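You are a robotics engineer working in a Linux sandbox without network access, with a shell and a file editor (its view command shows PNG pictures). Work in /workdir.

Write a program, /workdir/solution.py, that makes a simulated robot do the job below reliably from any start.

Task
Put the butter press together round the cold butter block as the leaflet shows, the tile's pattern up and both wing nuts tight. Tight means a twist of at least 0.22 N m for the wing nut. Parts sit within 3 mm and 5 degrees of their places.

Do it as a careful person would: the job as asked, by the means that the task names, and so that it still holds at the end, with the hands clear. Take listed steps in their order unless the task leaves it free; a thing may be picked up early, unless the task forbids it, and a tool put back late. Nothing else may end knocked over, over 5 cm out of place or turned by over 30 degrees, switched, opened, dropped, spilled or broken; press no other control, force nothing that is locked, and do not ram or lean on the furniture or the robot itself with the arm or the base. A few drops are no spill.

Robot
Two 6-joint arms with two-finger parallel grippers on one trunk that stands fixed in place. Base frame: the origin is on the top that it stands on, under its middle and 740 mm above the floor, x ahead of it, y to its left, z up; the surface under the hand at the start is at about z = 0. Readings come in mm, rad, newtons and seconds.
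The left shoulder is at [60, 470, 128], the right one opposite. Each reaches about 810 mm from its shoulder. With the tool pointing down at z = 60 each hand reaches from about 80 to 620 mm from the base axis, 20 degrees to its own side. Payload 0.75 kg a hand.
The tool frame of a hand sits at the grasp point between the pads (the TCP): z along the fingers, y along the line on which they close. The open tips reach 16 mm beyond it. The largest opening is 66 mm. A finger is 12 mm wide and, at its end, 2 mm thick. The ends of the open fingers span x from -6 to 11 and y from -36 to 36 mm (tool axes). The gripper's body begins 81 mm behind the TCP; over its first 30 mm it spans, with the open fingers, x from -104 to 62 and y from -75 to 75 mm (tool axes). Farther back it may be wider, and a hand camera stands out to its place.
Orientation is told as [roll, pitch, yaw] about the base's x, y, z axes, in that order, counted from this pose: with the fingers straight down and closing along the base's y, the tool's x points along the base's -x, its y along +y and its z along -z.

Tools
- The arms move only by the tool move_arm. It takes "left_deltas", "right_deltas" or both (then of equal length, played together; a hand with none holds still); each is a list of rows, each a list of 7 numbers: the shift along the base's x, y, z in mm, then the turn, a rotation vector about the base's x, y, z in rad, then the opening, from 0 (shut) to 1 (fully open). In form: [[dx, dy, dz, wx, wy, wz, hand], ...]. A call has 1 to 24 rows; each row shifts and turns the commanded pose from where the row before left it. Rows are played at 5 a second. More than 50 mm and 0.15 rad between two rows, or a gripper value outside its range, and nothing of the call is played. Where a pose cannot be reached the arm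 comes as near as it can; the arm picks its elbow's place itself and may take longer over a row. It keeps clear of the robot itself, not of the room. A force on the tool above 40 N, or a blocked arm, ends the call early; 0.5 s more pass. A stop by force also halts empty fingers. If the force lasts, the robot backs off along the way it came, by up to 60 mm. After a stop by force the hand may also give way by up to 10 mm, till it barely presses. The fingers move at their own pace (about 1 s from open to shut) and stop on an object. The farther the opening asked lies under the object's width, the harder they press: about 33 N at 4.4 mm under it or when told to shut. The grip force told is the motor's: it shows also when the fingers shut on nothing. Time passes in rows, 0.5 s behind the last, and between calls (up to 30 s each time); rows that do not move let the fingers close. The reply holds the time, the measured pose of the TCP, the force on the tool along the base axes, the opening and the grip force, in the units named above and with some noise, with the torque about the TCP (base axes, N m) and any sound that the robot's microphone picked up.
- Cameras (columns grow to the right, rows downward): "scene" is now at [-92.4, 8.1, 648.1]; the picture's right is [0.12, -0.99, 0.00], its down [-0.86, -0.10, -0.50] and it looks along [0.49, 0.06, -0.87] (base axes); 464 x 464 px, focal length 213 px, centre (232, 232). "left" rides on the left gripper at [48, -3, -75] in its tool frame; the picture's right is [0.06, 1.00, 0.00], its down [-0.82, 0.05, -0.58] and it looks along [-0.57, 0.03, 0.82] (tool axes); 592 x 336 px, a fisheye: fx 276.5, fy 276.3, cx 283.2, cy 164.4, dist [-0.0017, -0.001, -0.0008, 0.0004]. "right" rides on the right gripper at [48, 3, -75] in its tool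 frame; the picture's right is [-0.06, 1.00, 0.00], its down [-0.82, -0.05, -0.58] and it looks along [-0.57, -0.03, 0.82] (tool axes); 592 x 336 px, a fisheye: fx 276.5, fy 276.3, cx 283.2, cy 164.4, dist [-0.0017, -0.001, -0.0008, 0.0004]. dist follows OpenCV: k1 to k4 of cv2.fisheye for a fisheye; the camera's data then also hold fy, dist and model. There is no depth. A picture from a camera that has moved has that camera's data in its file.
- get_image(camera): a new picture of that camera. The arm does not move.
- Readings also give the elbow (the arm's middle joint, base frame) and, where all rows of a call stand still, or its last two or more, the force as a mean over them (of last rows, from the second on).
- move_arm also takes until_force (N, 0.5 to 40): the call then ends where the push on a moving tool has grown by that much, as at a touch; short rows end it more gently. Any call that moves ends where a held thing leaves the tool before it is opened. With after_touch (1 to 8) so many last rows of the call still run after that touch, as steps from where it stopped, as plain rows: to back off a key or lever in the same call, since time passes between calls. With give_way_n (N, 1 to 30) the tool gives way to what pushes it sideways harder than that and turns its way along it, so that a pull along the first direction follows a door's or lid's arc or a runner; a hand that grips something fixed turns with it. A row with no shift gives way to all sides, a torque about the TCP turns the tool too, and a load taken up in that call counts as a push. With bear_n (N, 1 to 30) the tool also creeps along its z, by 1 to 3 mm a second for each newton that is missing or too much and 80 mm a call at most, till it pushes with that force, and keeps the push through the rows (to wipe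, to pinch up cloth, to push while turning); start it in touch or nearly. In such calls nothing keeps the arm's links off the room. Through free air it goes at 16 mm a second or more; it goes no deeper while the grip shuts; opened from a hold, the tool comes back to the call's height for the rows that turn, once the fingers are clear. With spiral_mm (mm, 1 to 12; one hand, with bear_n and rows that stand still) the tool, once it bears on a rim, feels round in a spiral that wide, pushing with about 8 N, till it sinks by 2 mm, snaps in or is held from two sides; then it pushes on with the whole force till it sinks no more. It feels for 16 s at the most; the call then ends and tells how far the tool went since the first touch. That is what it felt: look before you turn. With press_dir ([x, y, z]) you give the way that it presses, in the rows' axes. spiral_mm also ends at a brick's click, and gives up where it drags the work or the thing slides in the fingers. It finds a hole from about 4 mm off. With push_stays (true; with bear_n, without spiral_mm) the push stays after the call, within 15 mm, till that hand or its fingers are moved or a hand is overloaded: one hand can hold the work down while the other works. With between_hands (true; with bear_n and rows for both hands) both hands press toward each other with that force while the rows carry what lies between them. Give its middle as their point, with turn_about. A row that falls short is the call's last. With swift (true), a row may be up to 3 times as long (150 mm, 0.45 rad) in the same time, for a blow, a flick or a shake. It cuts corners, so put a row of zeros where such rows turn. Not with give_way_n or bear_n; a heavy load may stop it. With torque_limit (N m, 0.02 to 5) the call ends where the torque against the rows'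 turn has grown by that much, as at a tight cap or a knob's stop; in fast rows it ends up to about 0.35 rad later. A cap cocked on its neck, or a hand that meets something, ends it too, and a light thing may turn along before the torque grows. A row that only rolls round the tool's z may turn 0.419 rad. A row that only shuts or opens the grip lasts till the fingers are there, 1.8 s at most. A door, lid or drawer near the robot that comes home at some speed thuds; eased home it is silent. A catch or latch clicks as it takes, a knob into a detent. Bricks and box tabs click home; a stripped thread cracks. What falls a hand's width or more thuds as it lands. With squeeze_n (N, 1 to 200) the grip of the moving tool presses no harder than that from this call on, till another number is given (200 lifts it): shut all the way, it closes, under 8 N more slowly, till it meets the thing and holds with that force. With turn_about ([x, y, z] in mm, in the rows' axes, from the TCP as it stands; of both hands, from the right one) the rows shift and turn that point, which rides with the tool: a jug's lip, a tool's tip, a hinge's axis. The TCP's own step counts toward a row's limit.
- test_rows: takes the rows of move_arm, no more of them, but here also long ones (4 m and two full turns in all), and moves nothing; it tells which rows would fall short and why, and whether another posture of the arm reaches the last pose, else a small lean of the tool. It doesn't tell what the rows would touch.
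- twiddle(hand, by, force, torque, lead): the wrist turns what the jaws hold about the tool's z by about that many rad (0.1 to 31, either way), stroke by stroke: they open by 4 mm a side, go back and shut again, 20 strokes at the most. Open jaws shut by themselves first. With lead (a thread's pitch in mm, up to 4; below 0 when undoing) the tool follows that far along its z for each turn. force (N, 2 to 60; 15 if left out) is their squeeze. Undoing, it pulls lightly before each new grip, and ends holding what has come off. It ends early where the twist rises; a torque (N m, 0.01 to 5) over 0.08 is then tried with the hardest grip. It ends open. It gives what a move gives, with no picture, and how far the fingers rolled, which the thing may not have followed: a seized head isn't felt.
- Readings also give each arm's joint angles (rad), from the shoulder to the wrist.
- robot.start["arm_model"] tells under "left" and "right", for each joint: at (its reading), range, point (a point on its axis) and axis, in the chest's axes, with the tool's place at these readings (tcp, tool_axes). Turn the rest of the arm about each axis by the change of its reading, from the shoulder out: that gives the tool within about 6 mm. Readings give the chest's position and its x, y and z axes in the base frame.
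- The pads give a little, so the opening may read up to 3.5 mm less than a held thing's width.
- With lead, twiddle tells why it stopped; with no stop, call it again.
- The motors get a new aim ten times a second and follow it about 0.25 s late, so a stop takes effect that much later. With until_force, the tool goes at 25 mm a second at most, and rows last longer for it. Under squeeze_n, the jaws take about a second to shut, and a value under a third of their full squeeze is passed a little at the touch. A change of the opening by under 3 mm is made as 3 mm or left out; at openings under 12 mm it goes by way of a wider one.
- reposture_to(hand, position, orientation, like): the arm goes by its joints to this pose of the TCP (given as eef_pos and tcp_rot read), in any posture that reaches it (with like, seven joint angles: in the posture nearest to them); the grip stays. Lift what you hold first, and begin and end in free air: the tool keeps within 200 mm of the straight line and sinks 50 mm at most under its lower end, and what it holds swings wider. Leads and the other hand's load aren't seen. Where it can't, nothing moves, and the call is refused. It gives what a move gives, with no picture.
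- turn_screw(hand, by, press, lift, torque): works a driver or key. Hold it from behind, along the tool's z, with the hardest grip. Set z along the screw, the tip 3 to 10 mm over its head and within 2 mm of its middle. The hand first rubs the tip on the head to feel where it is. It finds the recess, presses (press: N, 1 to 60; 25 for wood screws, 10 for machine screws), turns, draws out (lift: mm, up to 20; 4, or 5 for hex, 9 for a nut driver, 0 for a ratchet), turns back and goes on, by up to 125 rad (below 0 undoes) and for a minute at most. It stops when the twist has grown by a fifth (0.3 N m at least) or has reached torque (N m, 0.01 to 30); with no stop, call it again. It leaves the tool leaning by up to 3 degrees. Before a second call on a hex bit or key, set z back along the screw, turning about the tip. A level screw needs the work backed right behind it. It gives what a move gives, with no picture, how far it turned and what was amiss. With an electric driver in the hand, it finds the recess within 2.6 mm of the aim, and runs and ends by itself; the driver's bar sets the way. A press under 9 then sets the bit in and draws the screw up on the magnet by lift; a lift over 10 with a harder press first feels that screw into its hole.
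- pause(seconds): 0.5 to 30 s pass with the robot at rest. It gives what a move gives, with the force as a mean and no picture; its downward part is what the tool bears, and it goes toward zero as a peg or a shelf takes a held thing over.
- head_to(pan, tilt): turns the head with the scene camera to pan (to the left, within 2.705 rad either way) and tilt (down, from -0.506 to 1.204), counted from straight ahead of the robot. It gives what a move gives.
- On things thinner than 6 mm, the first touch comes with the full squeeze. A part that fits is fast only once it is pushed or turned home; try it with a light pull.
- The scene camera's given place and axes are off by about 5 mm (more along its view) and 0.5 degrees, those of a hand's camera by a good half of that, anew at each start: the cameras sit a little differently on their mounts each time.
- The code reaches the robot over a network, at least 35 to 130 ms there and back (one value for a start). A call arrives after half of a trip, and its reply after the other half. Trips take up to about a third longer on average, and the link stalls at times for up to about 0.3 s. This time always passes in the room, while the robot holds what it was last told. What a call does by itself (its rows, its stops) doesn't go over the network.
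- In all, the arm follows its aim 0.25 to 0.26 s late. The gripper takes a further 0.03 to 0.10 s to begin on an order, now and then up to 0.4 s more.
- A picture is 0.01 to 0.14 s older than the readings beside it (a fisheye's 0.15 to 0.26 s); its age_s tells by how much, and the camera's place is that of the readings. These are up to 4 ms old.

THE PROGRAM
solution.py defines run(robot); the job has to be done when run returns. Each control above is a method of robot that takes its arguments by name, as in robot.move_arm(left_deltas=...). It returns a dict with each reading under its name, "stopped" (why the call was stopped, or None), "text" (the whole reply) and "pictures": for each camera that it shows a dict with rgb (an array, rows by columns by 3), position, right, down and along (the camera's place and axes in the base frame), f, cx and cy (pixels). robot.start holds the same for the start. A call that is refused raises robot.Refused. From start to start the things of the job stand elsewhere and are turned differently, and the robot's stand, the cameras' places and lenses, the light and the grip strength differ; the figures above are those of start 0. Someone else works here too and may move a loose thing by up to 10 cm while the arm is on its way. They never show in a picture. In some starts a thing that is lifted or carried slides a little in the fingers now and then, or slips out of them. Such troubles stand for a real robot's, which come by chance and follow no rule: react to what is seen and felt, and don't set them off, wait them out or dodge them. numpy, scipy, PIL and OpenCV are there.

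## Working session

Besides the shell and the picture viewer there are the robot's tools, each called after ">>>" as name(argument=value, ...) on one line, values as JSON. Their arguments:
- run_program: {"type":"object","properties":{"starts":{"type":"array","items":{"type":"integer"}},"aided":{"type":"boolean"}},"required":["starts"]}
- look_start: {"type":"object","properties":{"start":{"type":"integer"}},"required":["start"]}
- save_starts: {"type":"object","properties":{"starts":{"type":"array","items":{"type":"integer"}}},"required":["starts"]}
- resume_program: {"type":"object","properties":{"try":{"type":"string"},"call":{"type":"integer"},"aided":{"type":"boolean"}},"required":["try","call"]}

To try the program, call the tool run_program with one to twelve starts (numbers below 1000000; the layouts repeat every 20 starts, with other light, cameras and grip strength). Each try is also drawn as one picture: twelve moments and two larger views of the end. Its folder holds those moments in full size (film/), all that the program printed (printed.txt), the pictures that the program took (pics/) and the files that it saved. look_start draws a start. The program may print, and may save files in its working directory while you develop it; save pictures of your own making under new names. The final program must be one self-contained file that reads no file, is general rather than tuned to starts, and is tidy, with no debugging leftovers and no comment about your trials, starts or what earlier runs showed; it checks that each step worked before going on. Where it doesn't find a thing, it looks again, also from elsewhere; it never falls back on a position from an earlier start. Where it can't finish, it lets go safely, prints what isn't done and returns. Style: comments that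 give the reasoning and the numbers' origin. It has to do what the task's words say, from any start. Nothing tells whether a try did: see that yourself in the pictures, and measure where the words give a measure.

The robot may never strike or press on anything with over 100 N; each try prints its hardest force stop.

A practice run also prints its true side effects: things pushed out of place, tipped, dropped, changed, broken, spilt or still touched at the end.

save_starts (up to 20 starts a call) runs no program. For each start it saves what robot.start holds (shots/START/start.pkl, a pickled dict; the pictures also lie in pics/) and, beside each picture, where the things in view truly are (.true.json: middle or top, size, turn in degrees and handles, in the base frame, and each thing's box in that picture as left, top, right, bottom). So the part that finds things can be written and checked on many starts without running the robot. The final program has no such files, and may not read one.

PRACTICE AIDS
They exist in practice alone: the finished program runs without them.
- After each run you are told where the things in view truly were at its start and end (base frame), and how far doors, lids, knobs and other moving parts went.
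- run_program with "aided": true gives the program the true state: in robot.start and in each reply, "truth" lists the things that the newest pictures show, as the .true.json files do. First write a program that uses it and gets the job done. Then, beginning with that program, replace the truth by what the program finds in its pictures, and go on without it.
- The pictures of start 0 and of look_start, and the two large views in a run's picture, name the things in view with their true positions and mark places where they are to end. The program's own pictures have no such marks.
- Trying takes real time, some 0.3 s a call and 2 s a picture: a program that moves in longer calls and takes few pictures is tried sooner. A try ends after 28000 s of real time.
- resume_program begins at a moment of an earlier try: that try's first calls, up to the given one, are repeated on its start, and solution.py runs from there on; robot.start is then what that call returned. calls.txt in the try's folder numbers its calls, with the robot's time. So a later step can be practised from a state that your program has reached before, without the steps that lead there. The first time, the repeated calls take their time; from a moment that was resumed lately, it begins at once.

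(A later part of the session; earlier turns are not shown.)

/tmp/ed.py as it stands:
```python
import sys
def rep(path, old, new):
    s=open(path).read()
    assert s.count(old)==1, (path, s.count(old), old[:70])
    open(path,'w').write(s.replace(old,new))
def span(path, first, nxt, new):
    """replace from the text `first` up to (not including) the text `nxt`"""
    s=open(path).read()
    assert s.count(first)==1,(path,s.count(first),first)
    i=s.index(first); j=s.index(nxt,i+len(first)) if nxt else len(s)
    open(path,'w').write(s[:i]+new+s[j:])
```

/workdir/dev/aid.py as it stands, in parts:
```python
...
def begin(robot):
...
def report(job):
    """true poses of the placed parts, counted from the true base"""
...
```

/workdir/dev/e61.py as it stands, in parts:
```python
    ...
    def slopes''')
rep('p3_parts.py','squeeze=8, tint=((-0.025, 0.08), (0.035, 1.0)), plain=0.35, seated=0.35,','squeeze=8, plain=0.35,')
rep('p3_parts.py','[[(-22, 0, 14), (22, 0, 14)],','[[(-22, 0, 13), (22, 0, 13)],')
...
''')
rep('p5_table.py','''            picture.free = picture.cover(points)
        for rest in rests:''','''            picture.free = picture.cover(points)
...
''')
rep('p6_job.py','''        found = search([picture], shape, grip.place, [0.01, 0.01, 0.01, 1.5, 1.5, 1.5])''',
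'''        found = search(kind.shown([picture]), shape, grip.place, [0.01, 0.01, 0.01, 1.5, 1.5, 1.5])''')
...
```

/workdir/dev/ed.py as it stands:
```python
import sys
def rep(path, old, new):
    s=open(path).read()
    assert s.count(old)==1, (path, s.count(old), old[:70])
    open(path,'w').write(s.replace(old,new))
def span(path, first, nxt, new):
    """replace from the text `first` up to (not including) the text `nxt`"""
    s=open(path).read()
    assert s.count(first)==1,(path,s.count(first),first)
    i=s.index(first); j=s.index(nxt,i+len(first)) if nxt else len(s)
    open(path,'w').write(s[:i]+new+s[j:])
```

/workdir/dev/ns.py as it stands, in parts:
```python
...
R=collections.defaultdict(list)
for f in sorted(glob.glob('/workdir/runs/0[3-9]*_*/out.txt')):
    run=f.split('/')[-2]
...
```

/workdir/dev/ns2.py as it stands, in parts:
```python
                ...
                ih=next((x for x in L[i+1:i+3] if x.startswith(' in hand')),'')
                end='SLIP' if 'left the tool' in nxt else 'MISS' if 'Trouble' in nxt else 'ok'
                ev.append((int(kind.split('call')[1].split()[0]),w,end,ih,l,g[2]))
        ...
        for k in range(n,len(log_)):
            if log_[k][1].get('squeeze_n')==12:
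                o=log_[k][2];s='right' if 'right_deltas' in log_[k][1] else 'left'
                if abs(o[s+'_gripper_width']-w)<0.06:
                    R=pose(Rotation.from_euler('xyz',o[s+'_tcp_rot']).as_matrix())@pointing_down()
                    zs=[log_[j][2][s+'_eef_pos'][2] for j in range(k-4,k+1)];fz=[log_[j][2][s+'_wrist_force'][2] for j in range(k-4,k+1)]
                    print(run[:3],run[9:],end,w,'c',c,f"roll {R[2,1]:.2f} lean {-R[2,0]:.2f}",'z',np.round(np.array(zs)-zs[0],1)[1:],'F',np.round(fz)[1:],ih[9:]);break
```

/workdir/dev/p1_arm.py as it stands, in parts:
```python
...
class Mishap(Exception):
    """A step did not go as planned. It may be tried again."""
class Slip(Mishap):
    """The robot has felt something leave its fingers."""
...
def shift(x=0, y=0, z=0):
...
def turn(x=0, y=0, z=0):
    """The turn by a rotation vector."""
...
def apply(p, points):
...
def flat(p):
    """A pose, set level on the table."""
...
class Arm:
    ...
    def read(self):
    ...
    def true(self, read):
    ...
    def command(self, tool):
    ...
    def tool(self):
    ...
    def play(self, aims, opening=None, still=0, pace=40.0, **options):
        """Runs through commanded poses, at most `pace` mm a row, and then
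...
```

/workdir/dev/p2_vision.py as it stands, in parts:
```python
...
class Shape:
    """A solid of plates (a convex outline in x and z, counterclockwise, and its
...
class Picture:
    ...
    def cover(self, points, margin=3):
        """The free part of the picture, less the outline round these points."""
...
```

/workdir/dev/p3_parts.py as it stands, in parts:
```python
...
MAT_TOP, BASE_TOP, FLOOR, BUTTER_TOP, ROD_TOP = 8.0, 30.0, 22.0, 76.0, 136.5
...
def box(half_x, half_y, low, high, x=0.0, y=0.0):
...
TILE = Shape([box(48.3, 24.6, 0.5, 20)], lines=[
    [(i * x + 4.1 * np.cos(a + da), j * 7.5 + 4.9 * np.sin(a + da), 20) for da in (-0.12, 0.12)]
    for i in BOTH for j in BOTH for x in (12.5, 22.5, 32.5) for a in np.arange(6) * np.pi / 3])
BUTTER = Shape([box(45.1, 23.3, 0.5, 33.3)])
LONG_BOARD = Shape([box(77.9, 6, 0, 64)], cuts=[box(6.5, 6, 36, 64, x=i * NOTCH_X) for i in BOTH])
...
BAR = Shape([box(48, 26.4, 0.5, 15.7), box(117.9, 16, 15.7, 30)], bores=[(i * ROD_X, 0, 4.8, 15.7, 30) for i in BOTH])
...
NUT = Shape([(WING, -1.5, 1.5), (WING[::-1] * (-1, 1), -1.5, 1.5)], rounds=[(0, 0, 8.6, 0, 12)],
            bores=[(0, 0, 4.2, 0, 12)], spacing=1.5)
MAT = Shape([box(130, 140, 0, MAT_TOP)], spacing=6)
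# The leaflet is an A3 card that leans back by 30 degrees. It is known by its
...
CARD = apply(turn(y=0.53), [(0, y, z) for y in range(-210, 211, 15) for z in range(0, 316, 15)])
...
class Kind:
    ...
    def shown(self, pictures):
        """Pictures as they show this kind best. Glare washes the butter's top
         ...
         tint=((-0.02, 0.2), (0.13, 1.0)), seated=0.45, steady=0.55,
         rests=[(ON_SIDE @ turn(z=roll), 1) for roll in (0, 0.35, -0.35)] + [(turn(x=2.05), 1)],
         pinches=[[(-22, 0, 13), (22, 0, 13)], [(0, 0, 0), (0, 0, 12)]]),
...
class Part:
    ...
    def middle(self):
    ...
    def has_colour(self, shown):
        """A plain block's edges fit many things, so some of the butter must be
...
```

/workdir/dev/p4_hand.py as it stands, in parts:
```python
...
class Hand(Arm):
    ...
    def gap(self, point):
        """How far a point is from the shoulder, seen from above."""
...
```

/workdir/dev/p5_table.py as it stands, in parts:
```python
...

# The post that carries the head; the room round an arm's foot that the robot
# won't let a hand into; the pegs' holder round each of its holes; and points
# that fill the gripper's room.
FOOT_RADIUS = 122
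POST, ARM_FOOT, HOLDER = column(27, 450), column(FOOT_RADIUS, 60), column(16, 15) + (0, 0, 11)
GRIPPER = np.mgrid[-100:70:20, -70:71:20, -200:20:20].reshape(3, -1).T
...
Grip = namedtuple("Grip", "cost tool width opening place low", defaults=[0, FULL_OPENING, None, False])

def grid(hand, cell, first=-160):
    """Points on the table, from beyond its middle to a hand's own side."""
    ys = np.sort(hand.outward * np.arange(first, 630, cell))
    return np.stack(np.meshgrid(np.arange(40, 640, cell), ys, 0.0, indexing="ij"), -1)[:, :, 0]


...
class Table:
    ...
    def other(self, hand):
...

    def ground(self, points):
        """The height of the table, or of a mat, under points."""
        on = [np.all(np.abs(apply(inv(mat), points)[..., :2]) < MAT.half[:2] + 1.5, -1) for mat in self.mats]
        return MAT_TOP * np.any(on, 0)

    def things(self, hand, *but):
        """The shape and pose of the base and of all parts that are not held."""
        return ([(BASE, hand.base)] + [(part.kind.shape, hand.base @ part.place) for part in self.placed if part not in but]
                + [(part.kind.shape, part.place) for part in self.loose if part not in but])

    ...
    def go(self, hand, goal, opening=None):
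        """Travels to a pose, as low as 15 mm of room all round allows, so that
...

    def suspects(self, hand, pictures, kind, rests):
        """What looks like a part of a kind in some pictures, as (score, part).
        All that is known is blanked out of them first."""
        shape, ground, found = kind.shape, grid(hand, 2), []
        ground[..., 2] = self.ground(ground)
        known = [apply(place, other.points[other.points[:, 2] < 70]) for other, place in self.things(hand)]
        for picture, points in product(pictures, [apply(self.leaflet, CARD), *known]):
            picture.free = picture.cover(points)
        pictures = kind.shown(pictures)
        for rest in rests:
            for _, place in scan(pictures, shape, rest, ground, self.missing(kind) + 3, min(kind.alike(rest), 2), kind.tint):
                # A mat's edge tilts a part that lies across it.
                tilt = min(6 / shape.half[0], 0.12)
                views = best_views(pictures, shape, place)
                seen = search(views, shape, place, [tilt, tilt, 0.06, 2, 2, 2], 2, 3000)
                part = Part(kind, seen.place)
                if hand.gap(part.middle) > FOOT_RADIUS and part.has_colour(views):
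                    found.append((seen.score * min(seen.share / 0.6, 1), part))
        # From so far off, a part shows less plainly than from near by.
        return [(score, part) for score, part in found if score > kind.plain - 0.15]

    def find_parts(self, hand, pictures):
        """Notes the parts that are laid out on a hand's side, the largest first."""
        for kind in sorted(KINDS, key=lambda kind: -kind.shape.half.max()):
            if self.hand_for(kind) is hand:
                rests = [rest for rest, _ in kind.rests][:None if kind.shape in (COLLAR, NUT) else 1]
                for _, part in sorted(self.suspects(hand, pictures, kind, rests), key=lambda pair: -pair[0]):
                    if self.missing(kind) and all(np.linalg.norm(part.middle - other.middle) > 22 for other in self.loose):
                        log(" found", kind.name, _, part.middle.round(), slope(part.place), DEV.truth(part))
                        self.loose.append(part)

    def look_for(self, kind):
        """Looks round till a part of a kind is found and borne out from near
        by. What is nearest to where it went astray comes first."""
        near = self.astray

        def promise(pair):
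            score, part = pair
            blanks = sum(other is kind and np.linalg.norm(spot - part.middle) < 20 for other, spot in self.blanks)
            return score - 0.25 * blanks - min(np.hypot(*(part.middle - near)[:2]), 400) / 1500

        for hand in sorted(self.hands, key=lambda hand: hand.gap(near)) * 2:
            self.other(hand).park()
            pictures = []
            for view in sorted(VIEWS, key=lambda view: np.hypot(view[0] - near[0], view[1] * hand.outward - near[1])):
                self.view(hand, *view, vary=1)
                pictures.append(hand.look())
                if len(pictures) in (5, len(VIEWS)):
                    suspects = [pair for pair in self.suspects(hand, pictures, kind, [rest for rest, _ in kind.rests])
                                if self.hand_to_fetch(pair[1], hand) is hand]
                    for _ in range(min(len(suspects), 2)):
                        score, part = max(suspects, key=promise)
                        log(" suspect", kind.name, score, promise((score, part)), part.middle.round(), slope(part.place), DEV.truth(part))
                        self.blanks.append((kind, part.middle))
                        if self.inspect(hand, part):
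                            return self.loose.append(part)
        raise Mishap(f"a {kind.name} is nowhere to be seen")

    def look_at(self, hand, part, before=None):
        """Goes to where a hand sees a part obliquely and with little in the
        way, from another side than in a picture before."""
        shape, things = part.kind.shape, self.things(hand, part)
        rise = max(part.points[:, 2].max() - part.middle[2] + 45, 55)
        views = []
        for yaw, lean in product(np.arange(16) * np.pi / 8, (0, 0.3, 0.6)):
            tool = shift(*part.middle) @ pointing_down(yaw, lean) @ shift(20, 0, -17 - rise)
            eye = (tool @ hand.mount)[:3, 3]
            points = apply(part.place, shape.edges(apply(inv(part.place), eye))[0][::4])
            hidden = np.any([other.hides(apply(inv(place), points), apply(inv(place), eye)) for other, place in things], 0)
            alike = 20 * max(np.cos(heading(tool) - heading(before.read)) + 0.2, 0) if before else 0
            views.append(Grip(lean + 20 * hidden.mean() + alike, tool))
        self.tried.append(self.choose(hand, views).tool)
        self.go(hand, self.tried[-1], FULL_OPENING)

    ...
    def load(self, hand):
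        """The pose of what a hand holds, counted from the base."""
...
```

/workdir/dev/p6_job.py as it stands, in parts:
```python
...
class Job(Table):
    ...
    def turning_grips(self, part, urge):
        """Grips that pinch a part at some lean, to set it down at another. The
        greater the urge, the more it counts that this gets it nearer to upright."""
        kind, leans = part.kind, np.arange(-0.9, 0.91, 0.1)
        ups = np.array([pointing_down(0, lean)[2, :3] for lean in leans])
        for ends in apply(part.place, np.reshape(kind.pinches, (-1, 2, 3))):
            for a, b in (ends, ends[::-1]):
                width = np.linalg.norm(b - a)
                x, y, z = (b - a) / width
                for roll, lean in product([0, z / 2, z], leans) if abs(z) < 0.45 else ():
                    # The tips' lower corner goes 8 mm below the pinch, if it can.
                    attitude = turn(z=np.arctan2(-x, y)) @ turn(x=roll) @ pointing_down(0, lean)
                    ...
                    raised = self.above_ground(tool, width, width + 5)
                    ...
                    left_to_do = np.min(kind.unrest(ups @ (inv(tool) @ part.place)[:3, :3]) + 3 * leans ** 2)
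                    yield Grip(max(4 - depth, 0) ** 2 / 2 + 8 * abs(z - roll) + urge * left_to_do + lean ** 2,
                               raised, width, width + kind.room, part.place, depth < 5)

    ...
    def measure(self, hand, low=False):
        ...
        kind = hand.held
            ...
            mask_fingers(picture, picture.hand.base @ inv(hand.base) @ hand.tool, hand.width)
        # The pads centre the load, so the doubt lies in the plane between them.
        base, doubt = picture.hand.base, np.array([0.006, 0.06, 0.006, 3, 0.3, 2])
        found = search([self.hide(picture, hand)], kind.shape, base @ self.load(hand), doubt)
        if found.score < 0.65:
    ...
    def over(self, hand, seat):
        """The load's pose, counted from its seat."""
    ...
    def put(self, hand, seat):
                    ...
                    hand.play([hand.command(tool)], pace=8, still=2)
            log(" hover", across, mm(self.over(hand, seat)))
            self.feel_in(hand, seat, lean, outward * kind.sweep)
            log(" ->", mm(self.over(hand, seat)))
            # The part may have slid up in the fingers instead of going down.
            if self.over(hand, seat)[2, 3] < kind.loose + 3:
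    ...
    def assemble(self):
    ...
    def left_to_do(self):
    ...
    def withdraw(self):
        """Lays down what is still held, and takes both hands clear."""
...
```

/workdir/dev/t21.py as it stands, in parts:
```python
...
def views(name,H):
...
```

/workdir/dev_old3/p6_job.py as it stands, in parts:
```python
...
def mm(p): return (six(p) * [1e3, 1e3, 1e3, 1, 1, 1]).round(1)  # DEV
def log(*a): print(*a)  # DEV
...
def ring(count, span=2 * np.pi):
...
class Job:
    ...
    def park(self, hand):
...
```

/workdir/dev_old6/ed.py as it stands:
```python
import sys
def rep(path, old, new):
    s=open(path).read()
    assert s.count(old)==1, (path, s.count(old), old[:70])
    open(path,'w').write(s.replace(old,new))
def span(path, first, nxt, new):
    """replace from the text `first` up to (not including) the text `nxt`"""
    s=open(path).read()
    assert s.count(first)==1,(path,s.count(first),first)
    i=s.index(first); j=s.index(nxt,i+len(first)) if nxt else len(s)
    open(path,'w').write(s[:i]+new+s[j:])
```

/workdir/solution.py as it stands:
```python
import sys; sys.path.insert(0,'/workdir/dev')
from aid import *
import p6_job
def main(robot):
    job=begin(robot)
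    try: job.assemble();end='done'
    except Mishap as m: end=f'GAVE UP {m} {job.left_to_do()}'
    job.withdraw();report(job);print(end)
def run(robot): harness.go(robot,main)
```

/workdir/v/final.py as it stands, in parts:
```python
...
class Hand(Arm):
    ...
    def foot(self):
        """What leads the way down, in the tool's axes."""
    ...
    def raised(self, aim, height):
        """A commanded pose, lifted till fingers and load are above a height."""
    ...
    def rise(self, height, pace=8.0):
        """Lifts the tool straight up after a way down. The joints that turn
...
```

```bash
cd /workdir/dev; cat > e62.py <<'EOF'
from ed import *
rep('p3_parts.py',"+ [(turn(x=2.05), 1)],","+ [(turn(x=2.05), 1), (turn(x=np.pi), 2)],")
rep('p3_parts.py',"MAT = Shape([box(130, 140, 0, MAT_TOP)], spacing=6)","MAT, SLAB = Shape([box(130, 140, 0, MAT_TOP)], spacing=6), Shape([box(125, 68, 0, BASE_TOP)])")
rep('p6_job.py',"+ 8 * abs(z - roll) +","+ 25 * abs(z - roll) +")
rep('p6_job.py',"""        # The pads centre the load, so the doubt lies in the plane between them.
        base, doubt = picture.hand.base, np.array([0.006, 0.06, 0.006, 3, 0.3, 2])
""","""        # The pads centre the load, so the doubt lies in the plane between them;
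        # but a nut can spin on its round hub.
        base, doubt = picture.hand.base, np.array([0.006, 0.06, 0.12 if kind.shape is NUT else 0.006, 3, 0.3, 2])
""")
rep('p6_job.py',"""            log(" hover", across, mm(self.over(hand, seat)))
""","""            log(" hover", across, mm(self.over(hand, seat)))
            if np.hypot(*self.over(hand, seat)[:2, 3]) > 12:
                raise Mishap(f"the {kind.name} sits too askew in the fingers to reach its place")
""")
rep('p5_table.py','''def grid(hand, cell, first=-160):
    """Points on the table, from beyond its middle to a hand's own side."""
    ys = np.sort(hand.outward * np.arange(first, 630, cell))
''','''def grid(hand, cell, first=-160, last=630):
    """Points on the table, from beyond its middle to a hand's own side."""
    ys = np.sort(hand.outward * np.arange(first, last, cell))
''')
span('p5_table.py','''    def ground(self, points):''','''    def things(self''','''    def ground(self, points):
        """The height of what is under points: the table, a mat, or the press."""
        tops = [(MAT, mat) for mat in self.mats] + [(SLAB, self.right.base), *self.things(self.right, *self.loose)[1:]]
        return np.max([np.all(np.abs(apply(inv(place), points) - shape.middle)[..., :2] < shape.half[:2] + 1.5, -1)
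                       * np.rint(place[2, 3] + shape.middle[2] + shape.half[2]) for shape, place in tops], 0)

''')
span('p5_table.py','''    def suspects(self, hand, pictures, kind, rests):''','''        pictures = kind.shown(pictures)''','''    def suspects(self, hand, pictures, kind, rests, known):
        """What looks like a part of a kind in some pictures, as (score, part).
        Known things are blanked out of them first."""
        # The table ends some 140 mm beside the mats.
        last = max(np.max(hand.outward * apply(mat, MAT.points)[:, 1]) for mat in self.mats) + 130
        shape, ground, found = kind.shape, grid(hand, 2, last=last), []
        ground[..., 2] = self.ground(ground)
        known = [apply(place, other.points[other.points[:, 2] < 70]) for other, place in known]
        for picture, points in product(pictures, [apply(self.leaflet, CARD), *known]):
            picture.free = picture.cover(points)
''')
rep('p5_table.py',"if hand.gap(part.middle) > FOOT_RADIUS and part.has_colour(views):",
"if hand.gap(part.middle) > FOOT_RADIUS and np.hypot(*part.middle[:2]) > POST_ROOM and part.has_colour(views):")
rep('p5_table.py',"""# The post that carries the head; the room round an arm's foot that the robot
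# won't let a hand into; the pegs' holder round each of its holes; and points
# that fill the gripper's room.
FOOT_RADIUS = 122
""","""# No hand gets at a thing so near to the head's post, or to an arm's foot.
POST_ROOM, FOOT_RADIUS = 90, 122
# Points on that post, round that foot, on the pegs' holder round each of its
# holes, and in the gripper's room.
""")
rep('p5_table.py',"""                for _, part in sorted(self.suspects(hand, pictures, kind, rests), key=lambda pair: -pair[0]):
""","""                suspects = self.suspects(hand, pictures, kind, rests, self.things(hand))
                for _, part in sorted(suspects, key=lambda pair: -pair[0]):
""")
rep('p5_table.py',"""        near = self.astray

""","""        near, rests = self.astray, [rest for rest, _ in kind.rests]

""")
rep('p5_table.py',"""        for hand in sorted(self.hands, key=lambda hand: hand.gap(near)) * 2:
            self.other(hand).park()
            pictures = []
""","""        # It may lie on the table or the base; failing that, on other parts.
        others = [part for part in self.placed if part.kind is not kind]
        for under, hand in product(([], others), sorted(self.hands, key=lambda hand: hand.gap(near))):
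            self.other(hand).park()
            pictures, known = [], self.things(hand, *under)[1:]
""")
rep('p5_table.py',"self.suspects(hand, pictures, kind, [rest for rest, _ in kind.rests])","self.suspects(hand, pictures, kind, rests, known)")
rep('p5_table.py',"""            views.append(Grip(lean + 20 * hidden.mean() + alike, tool))
""","""            views += [Grip(lean + 20 * hidden.mean() + alike + higher / 4, shift(z=higher) @ tool) for higher in (0, 100)]
""")
EOF
python3 e62.py; python3 mock.py 040_start73 survey 2>&1 | tail -2; python3 - <<'EOF'
import sys; sys.path.insert(0,'/workdir/dev')
from aid import *
for s in (MAT,SLAB,TILE,BUTTER,LONG_BOARD,BAR): print(s.middle,s.half)
EOF
cat ../runs/044_start122/cp.txt | tr '\n' ';'; cat ../runs/044_start120/cp.txt | tr '\n' ';'
```

```text
 gave 0.14
done 1343.9000000001286 796
[0. 0. 4.] [130. 140.   4.]
[ 0.  0. 15.] [125.  68.  15.]
[ 0.    0.   10.25] [48.3  24.6   9.75]
[ 0.   0.  16.9] [45.1 23.3 16.4]
[ 0.  0. 32.] [77.9  6.  32. ]
[ 0.    0.   15.25] [117.9   26.4   14.75]
survey 44;slid 69;1 99;2 129;3 174;4 212;5 314;6 388;7 424;8 460;9 493;10 530;11 640;12 669;13 724;14 794;survey 44;slid 108;1 140;2 174;3 213;4 255;5 289;6 327;7 363;8 395;9 427;10 458;11 500;12 537;13 621;
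```

```bash
cd /workdir/dev; python3 - <<'EOF'
from ed import *
span('p5_table.py','''        tops = [(MAT, mat) for mat''','''    def things(self''','''        base = flat(self.right.base)
        tops = [(MAT, flat(mat)) for mat in self.mats] + [(SLAB, base)]
        tops += [(part.kind.shape, base @ part.place) for part in self.placed]
        return np.max([np.all(np.abs(apply(inv(place), points) - shape.middle)[..., :2] < shape.half[:2] + 1.5, -1)
                       * (place[2, 3] + shape.middle[2] + shape.half[2]) for shape, place in tops], 0)

''')
EOF
cat > sl.py <<'EOF'
from aid import *
import glob,re
for f in sorted(glob.glob('/workdir/runs/0[3-9]*_*/out.txt')):
    run=f.split('/')[-2]
    if int(run[:3])<int(sys.argv[1]): continue
    L=open(f).read().split('\n');kind='base';ev=[];w=''
    for i,l in enumerate(L):
        if l.startswith('=='): kind=l[3:].split('[')[0]
        if l.startswith(' shut'): w=l.split()[1]
        if l.startswith('  !') and 'left the tool' in l and L[i+1].startswith('Trouble') and not (kind.startswith('wing') and float(w)>30): ev.append((int(l.split()[1]),kind,w))
    if ev:
        lg=harness.load(run)
        for n,kind,w in ev:
            s='right' if 'right_deltas' in lg[n][1] else 'left';o=lg[n][2]
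            k=max(j for j in range(n) if 'squeeze_n' in lg[j][1]);p=lg[k][2]
            print(run[:3],run[9:],kind,w,'at',np.round(o[s+'_eef_pos']),'moved',np.round(np.subtract(o[s+'_eef_pos'],p[s+'_eef_pos'])),f"dt {o['t']-p['t']:.1f} calls {n-k}")
EOF
python3 sl.py 39
```

```text
039 63 wing nut  16.8 at [ 333. -264.   60.] moved [-2. -1. 35.] dt 2.9 calls 1
039 63 wing nut  16.8 at [ 330. -265.   59.] moved [-2. -1. 35.] dt 2.8 calls 1
039 71 long board  11.2 at [220. -21. 110.] moved [ -38. -364.   33.] dt 21.1 calls 11
040 83 butter again call 331 t 0 45.6 at [ 106. -135.   61.] moved [-1. -1. 36.] dt 3.0 calls 1
040 83 long board drop call 710 t 0 14.6 at [265. 388.  61.] moved [-2.  2. 36.] dt 2.7 calls 1
043 101 base  at [232.  22.  50.] moved [-111.  -23.   10.] dt 16.1 calls 14
043 101 plunger bar  31.5 at [219.  21. 180.] moved [-97. 285. 135.] dt 17.4 calls 9
043 108 plunger bar  31.3 at [ 366. -290.   76.] moved [-3. -2. 33.] dt 2.7 calls 1
043 109 end board  10.9 at [394. 249. 101.] moved [-2.  2. 33.] dt 2.7 calls 1
043 109 end board  10.9 at [391. 260.  93.] moved [-1.  1. 26.] dt 2.4 calls 1
043 118 base  at [199.  26.  49.] moved [-174.  -59.   10.] dt 18.0 calls 14
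043 118 butter  45.4 at [ 183. -116.  132.] moved [ 22.  67. 103.] dt 4.6 calls 2
044 122 end board  10.9 at [380. 293.  98.] moved [-2.  2. 34.] dt 2.9 calls 1
044 126 collar  24.5 at [ 454. -145.  183.] moved [-23.  44. 159.] dt 4.5 calls 2
```

```bash
cd /workdir/dev; cat > stress.py <<'EOF'
"""dev only: lets parts fall on their way to the press, to practise the recovery"""
import sys; sys.path.insert(0,'/workdir/dev')
from aid import *
import p6_job
p6_job.ATTEMPTS=5
_put=Job.put
def main(robot):
    seed=int(os.getcwd().split('start')[-1]);rng=np.random.default_rng(seed);done=set()
    def put(self,hand,seat):
        kind=hand.held;n=len(self.placed)
        if n not in done:
            done.add(n)
            if rng.random()<(0.3 if seed%2 else 0.4*(n>=6)):
                goal=min((hand.base@shift(z=kind.hover+15)@seat@s@inv(hand.grip) for s in ring(kind.turns)),key=hand.strain)
                back=hand.tool[:3,3]-goal[:3,3];back[2]=0;d=rng.choice([0,0,30,60,100]);off=back/np.linalg.norm(back)*d+np.r_[rng.normal(0,4,2),0]
                goal=shift(*off)@goal
                if d: goal=hand.true(hand.raised(hand.command(goal),125 if n<10 else 150))
                self.go(hand,goal)
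                print('DROP',kind.name,d,mm(self.over(hand,seat))[3:])
                hand.held=None;hand.play([],hand.width+14,still=5);hand.rise(20);hand.play([],0,still=5);hand.held=kind
                raise Slip('dropped')
        return _put(self,hand,seat)
    Job.put=put
    job=begin(robot)
    try: job.assemble();end='done'
    except Mishap as m: end=f'GAVE UP {m} {job.left_to_do()[:1]}'
    job.withdraw();report(job);print(end)
def run(robot): harness.go(robot,main)
EOF
python3 mock.py 040_start73 survey 2>&1 | tail -1; cp stress.py ../solution.py
```

```text
done 1343.7000000001285 796
```

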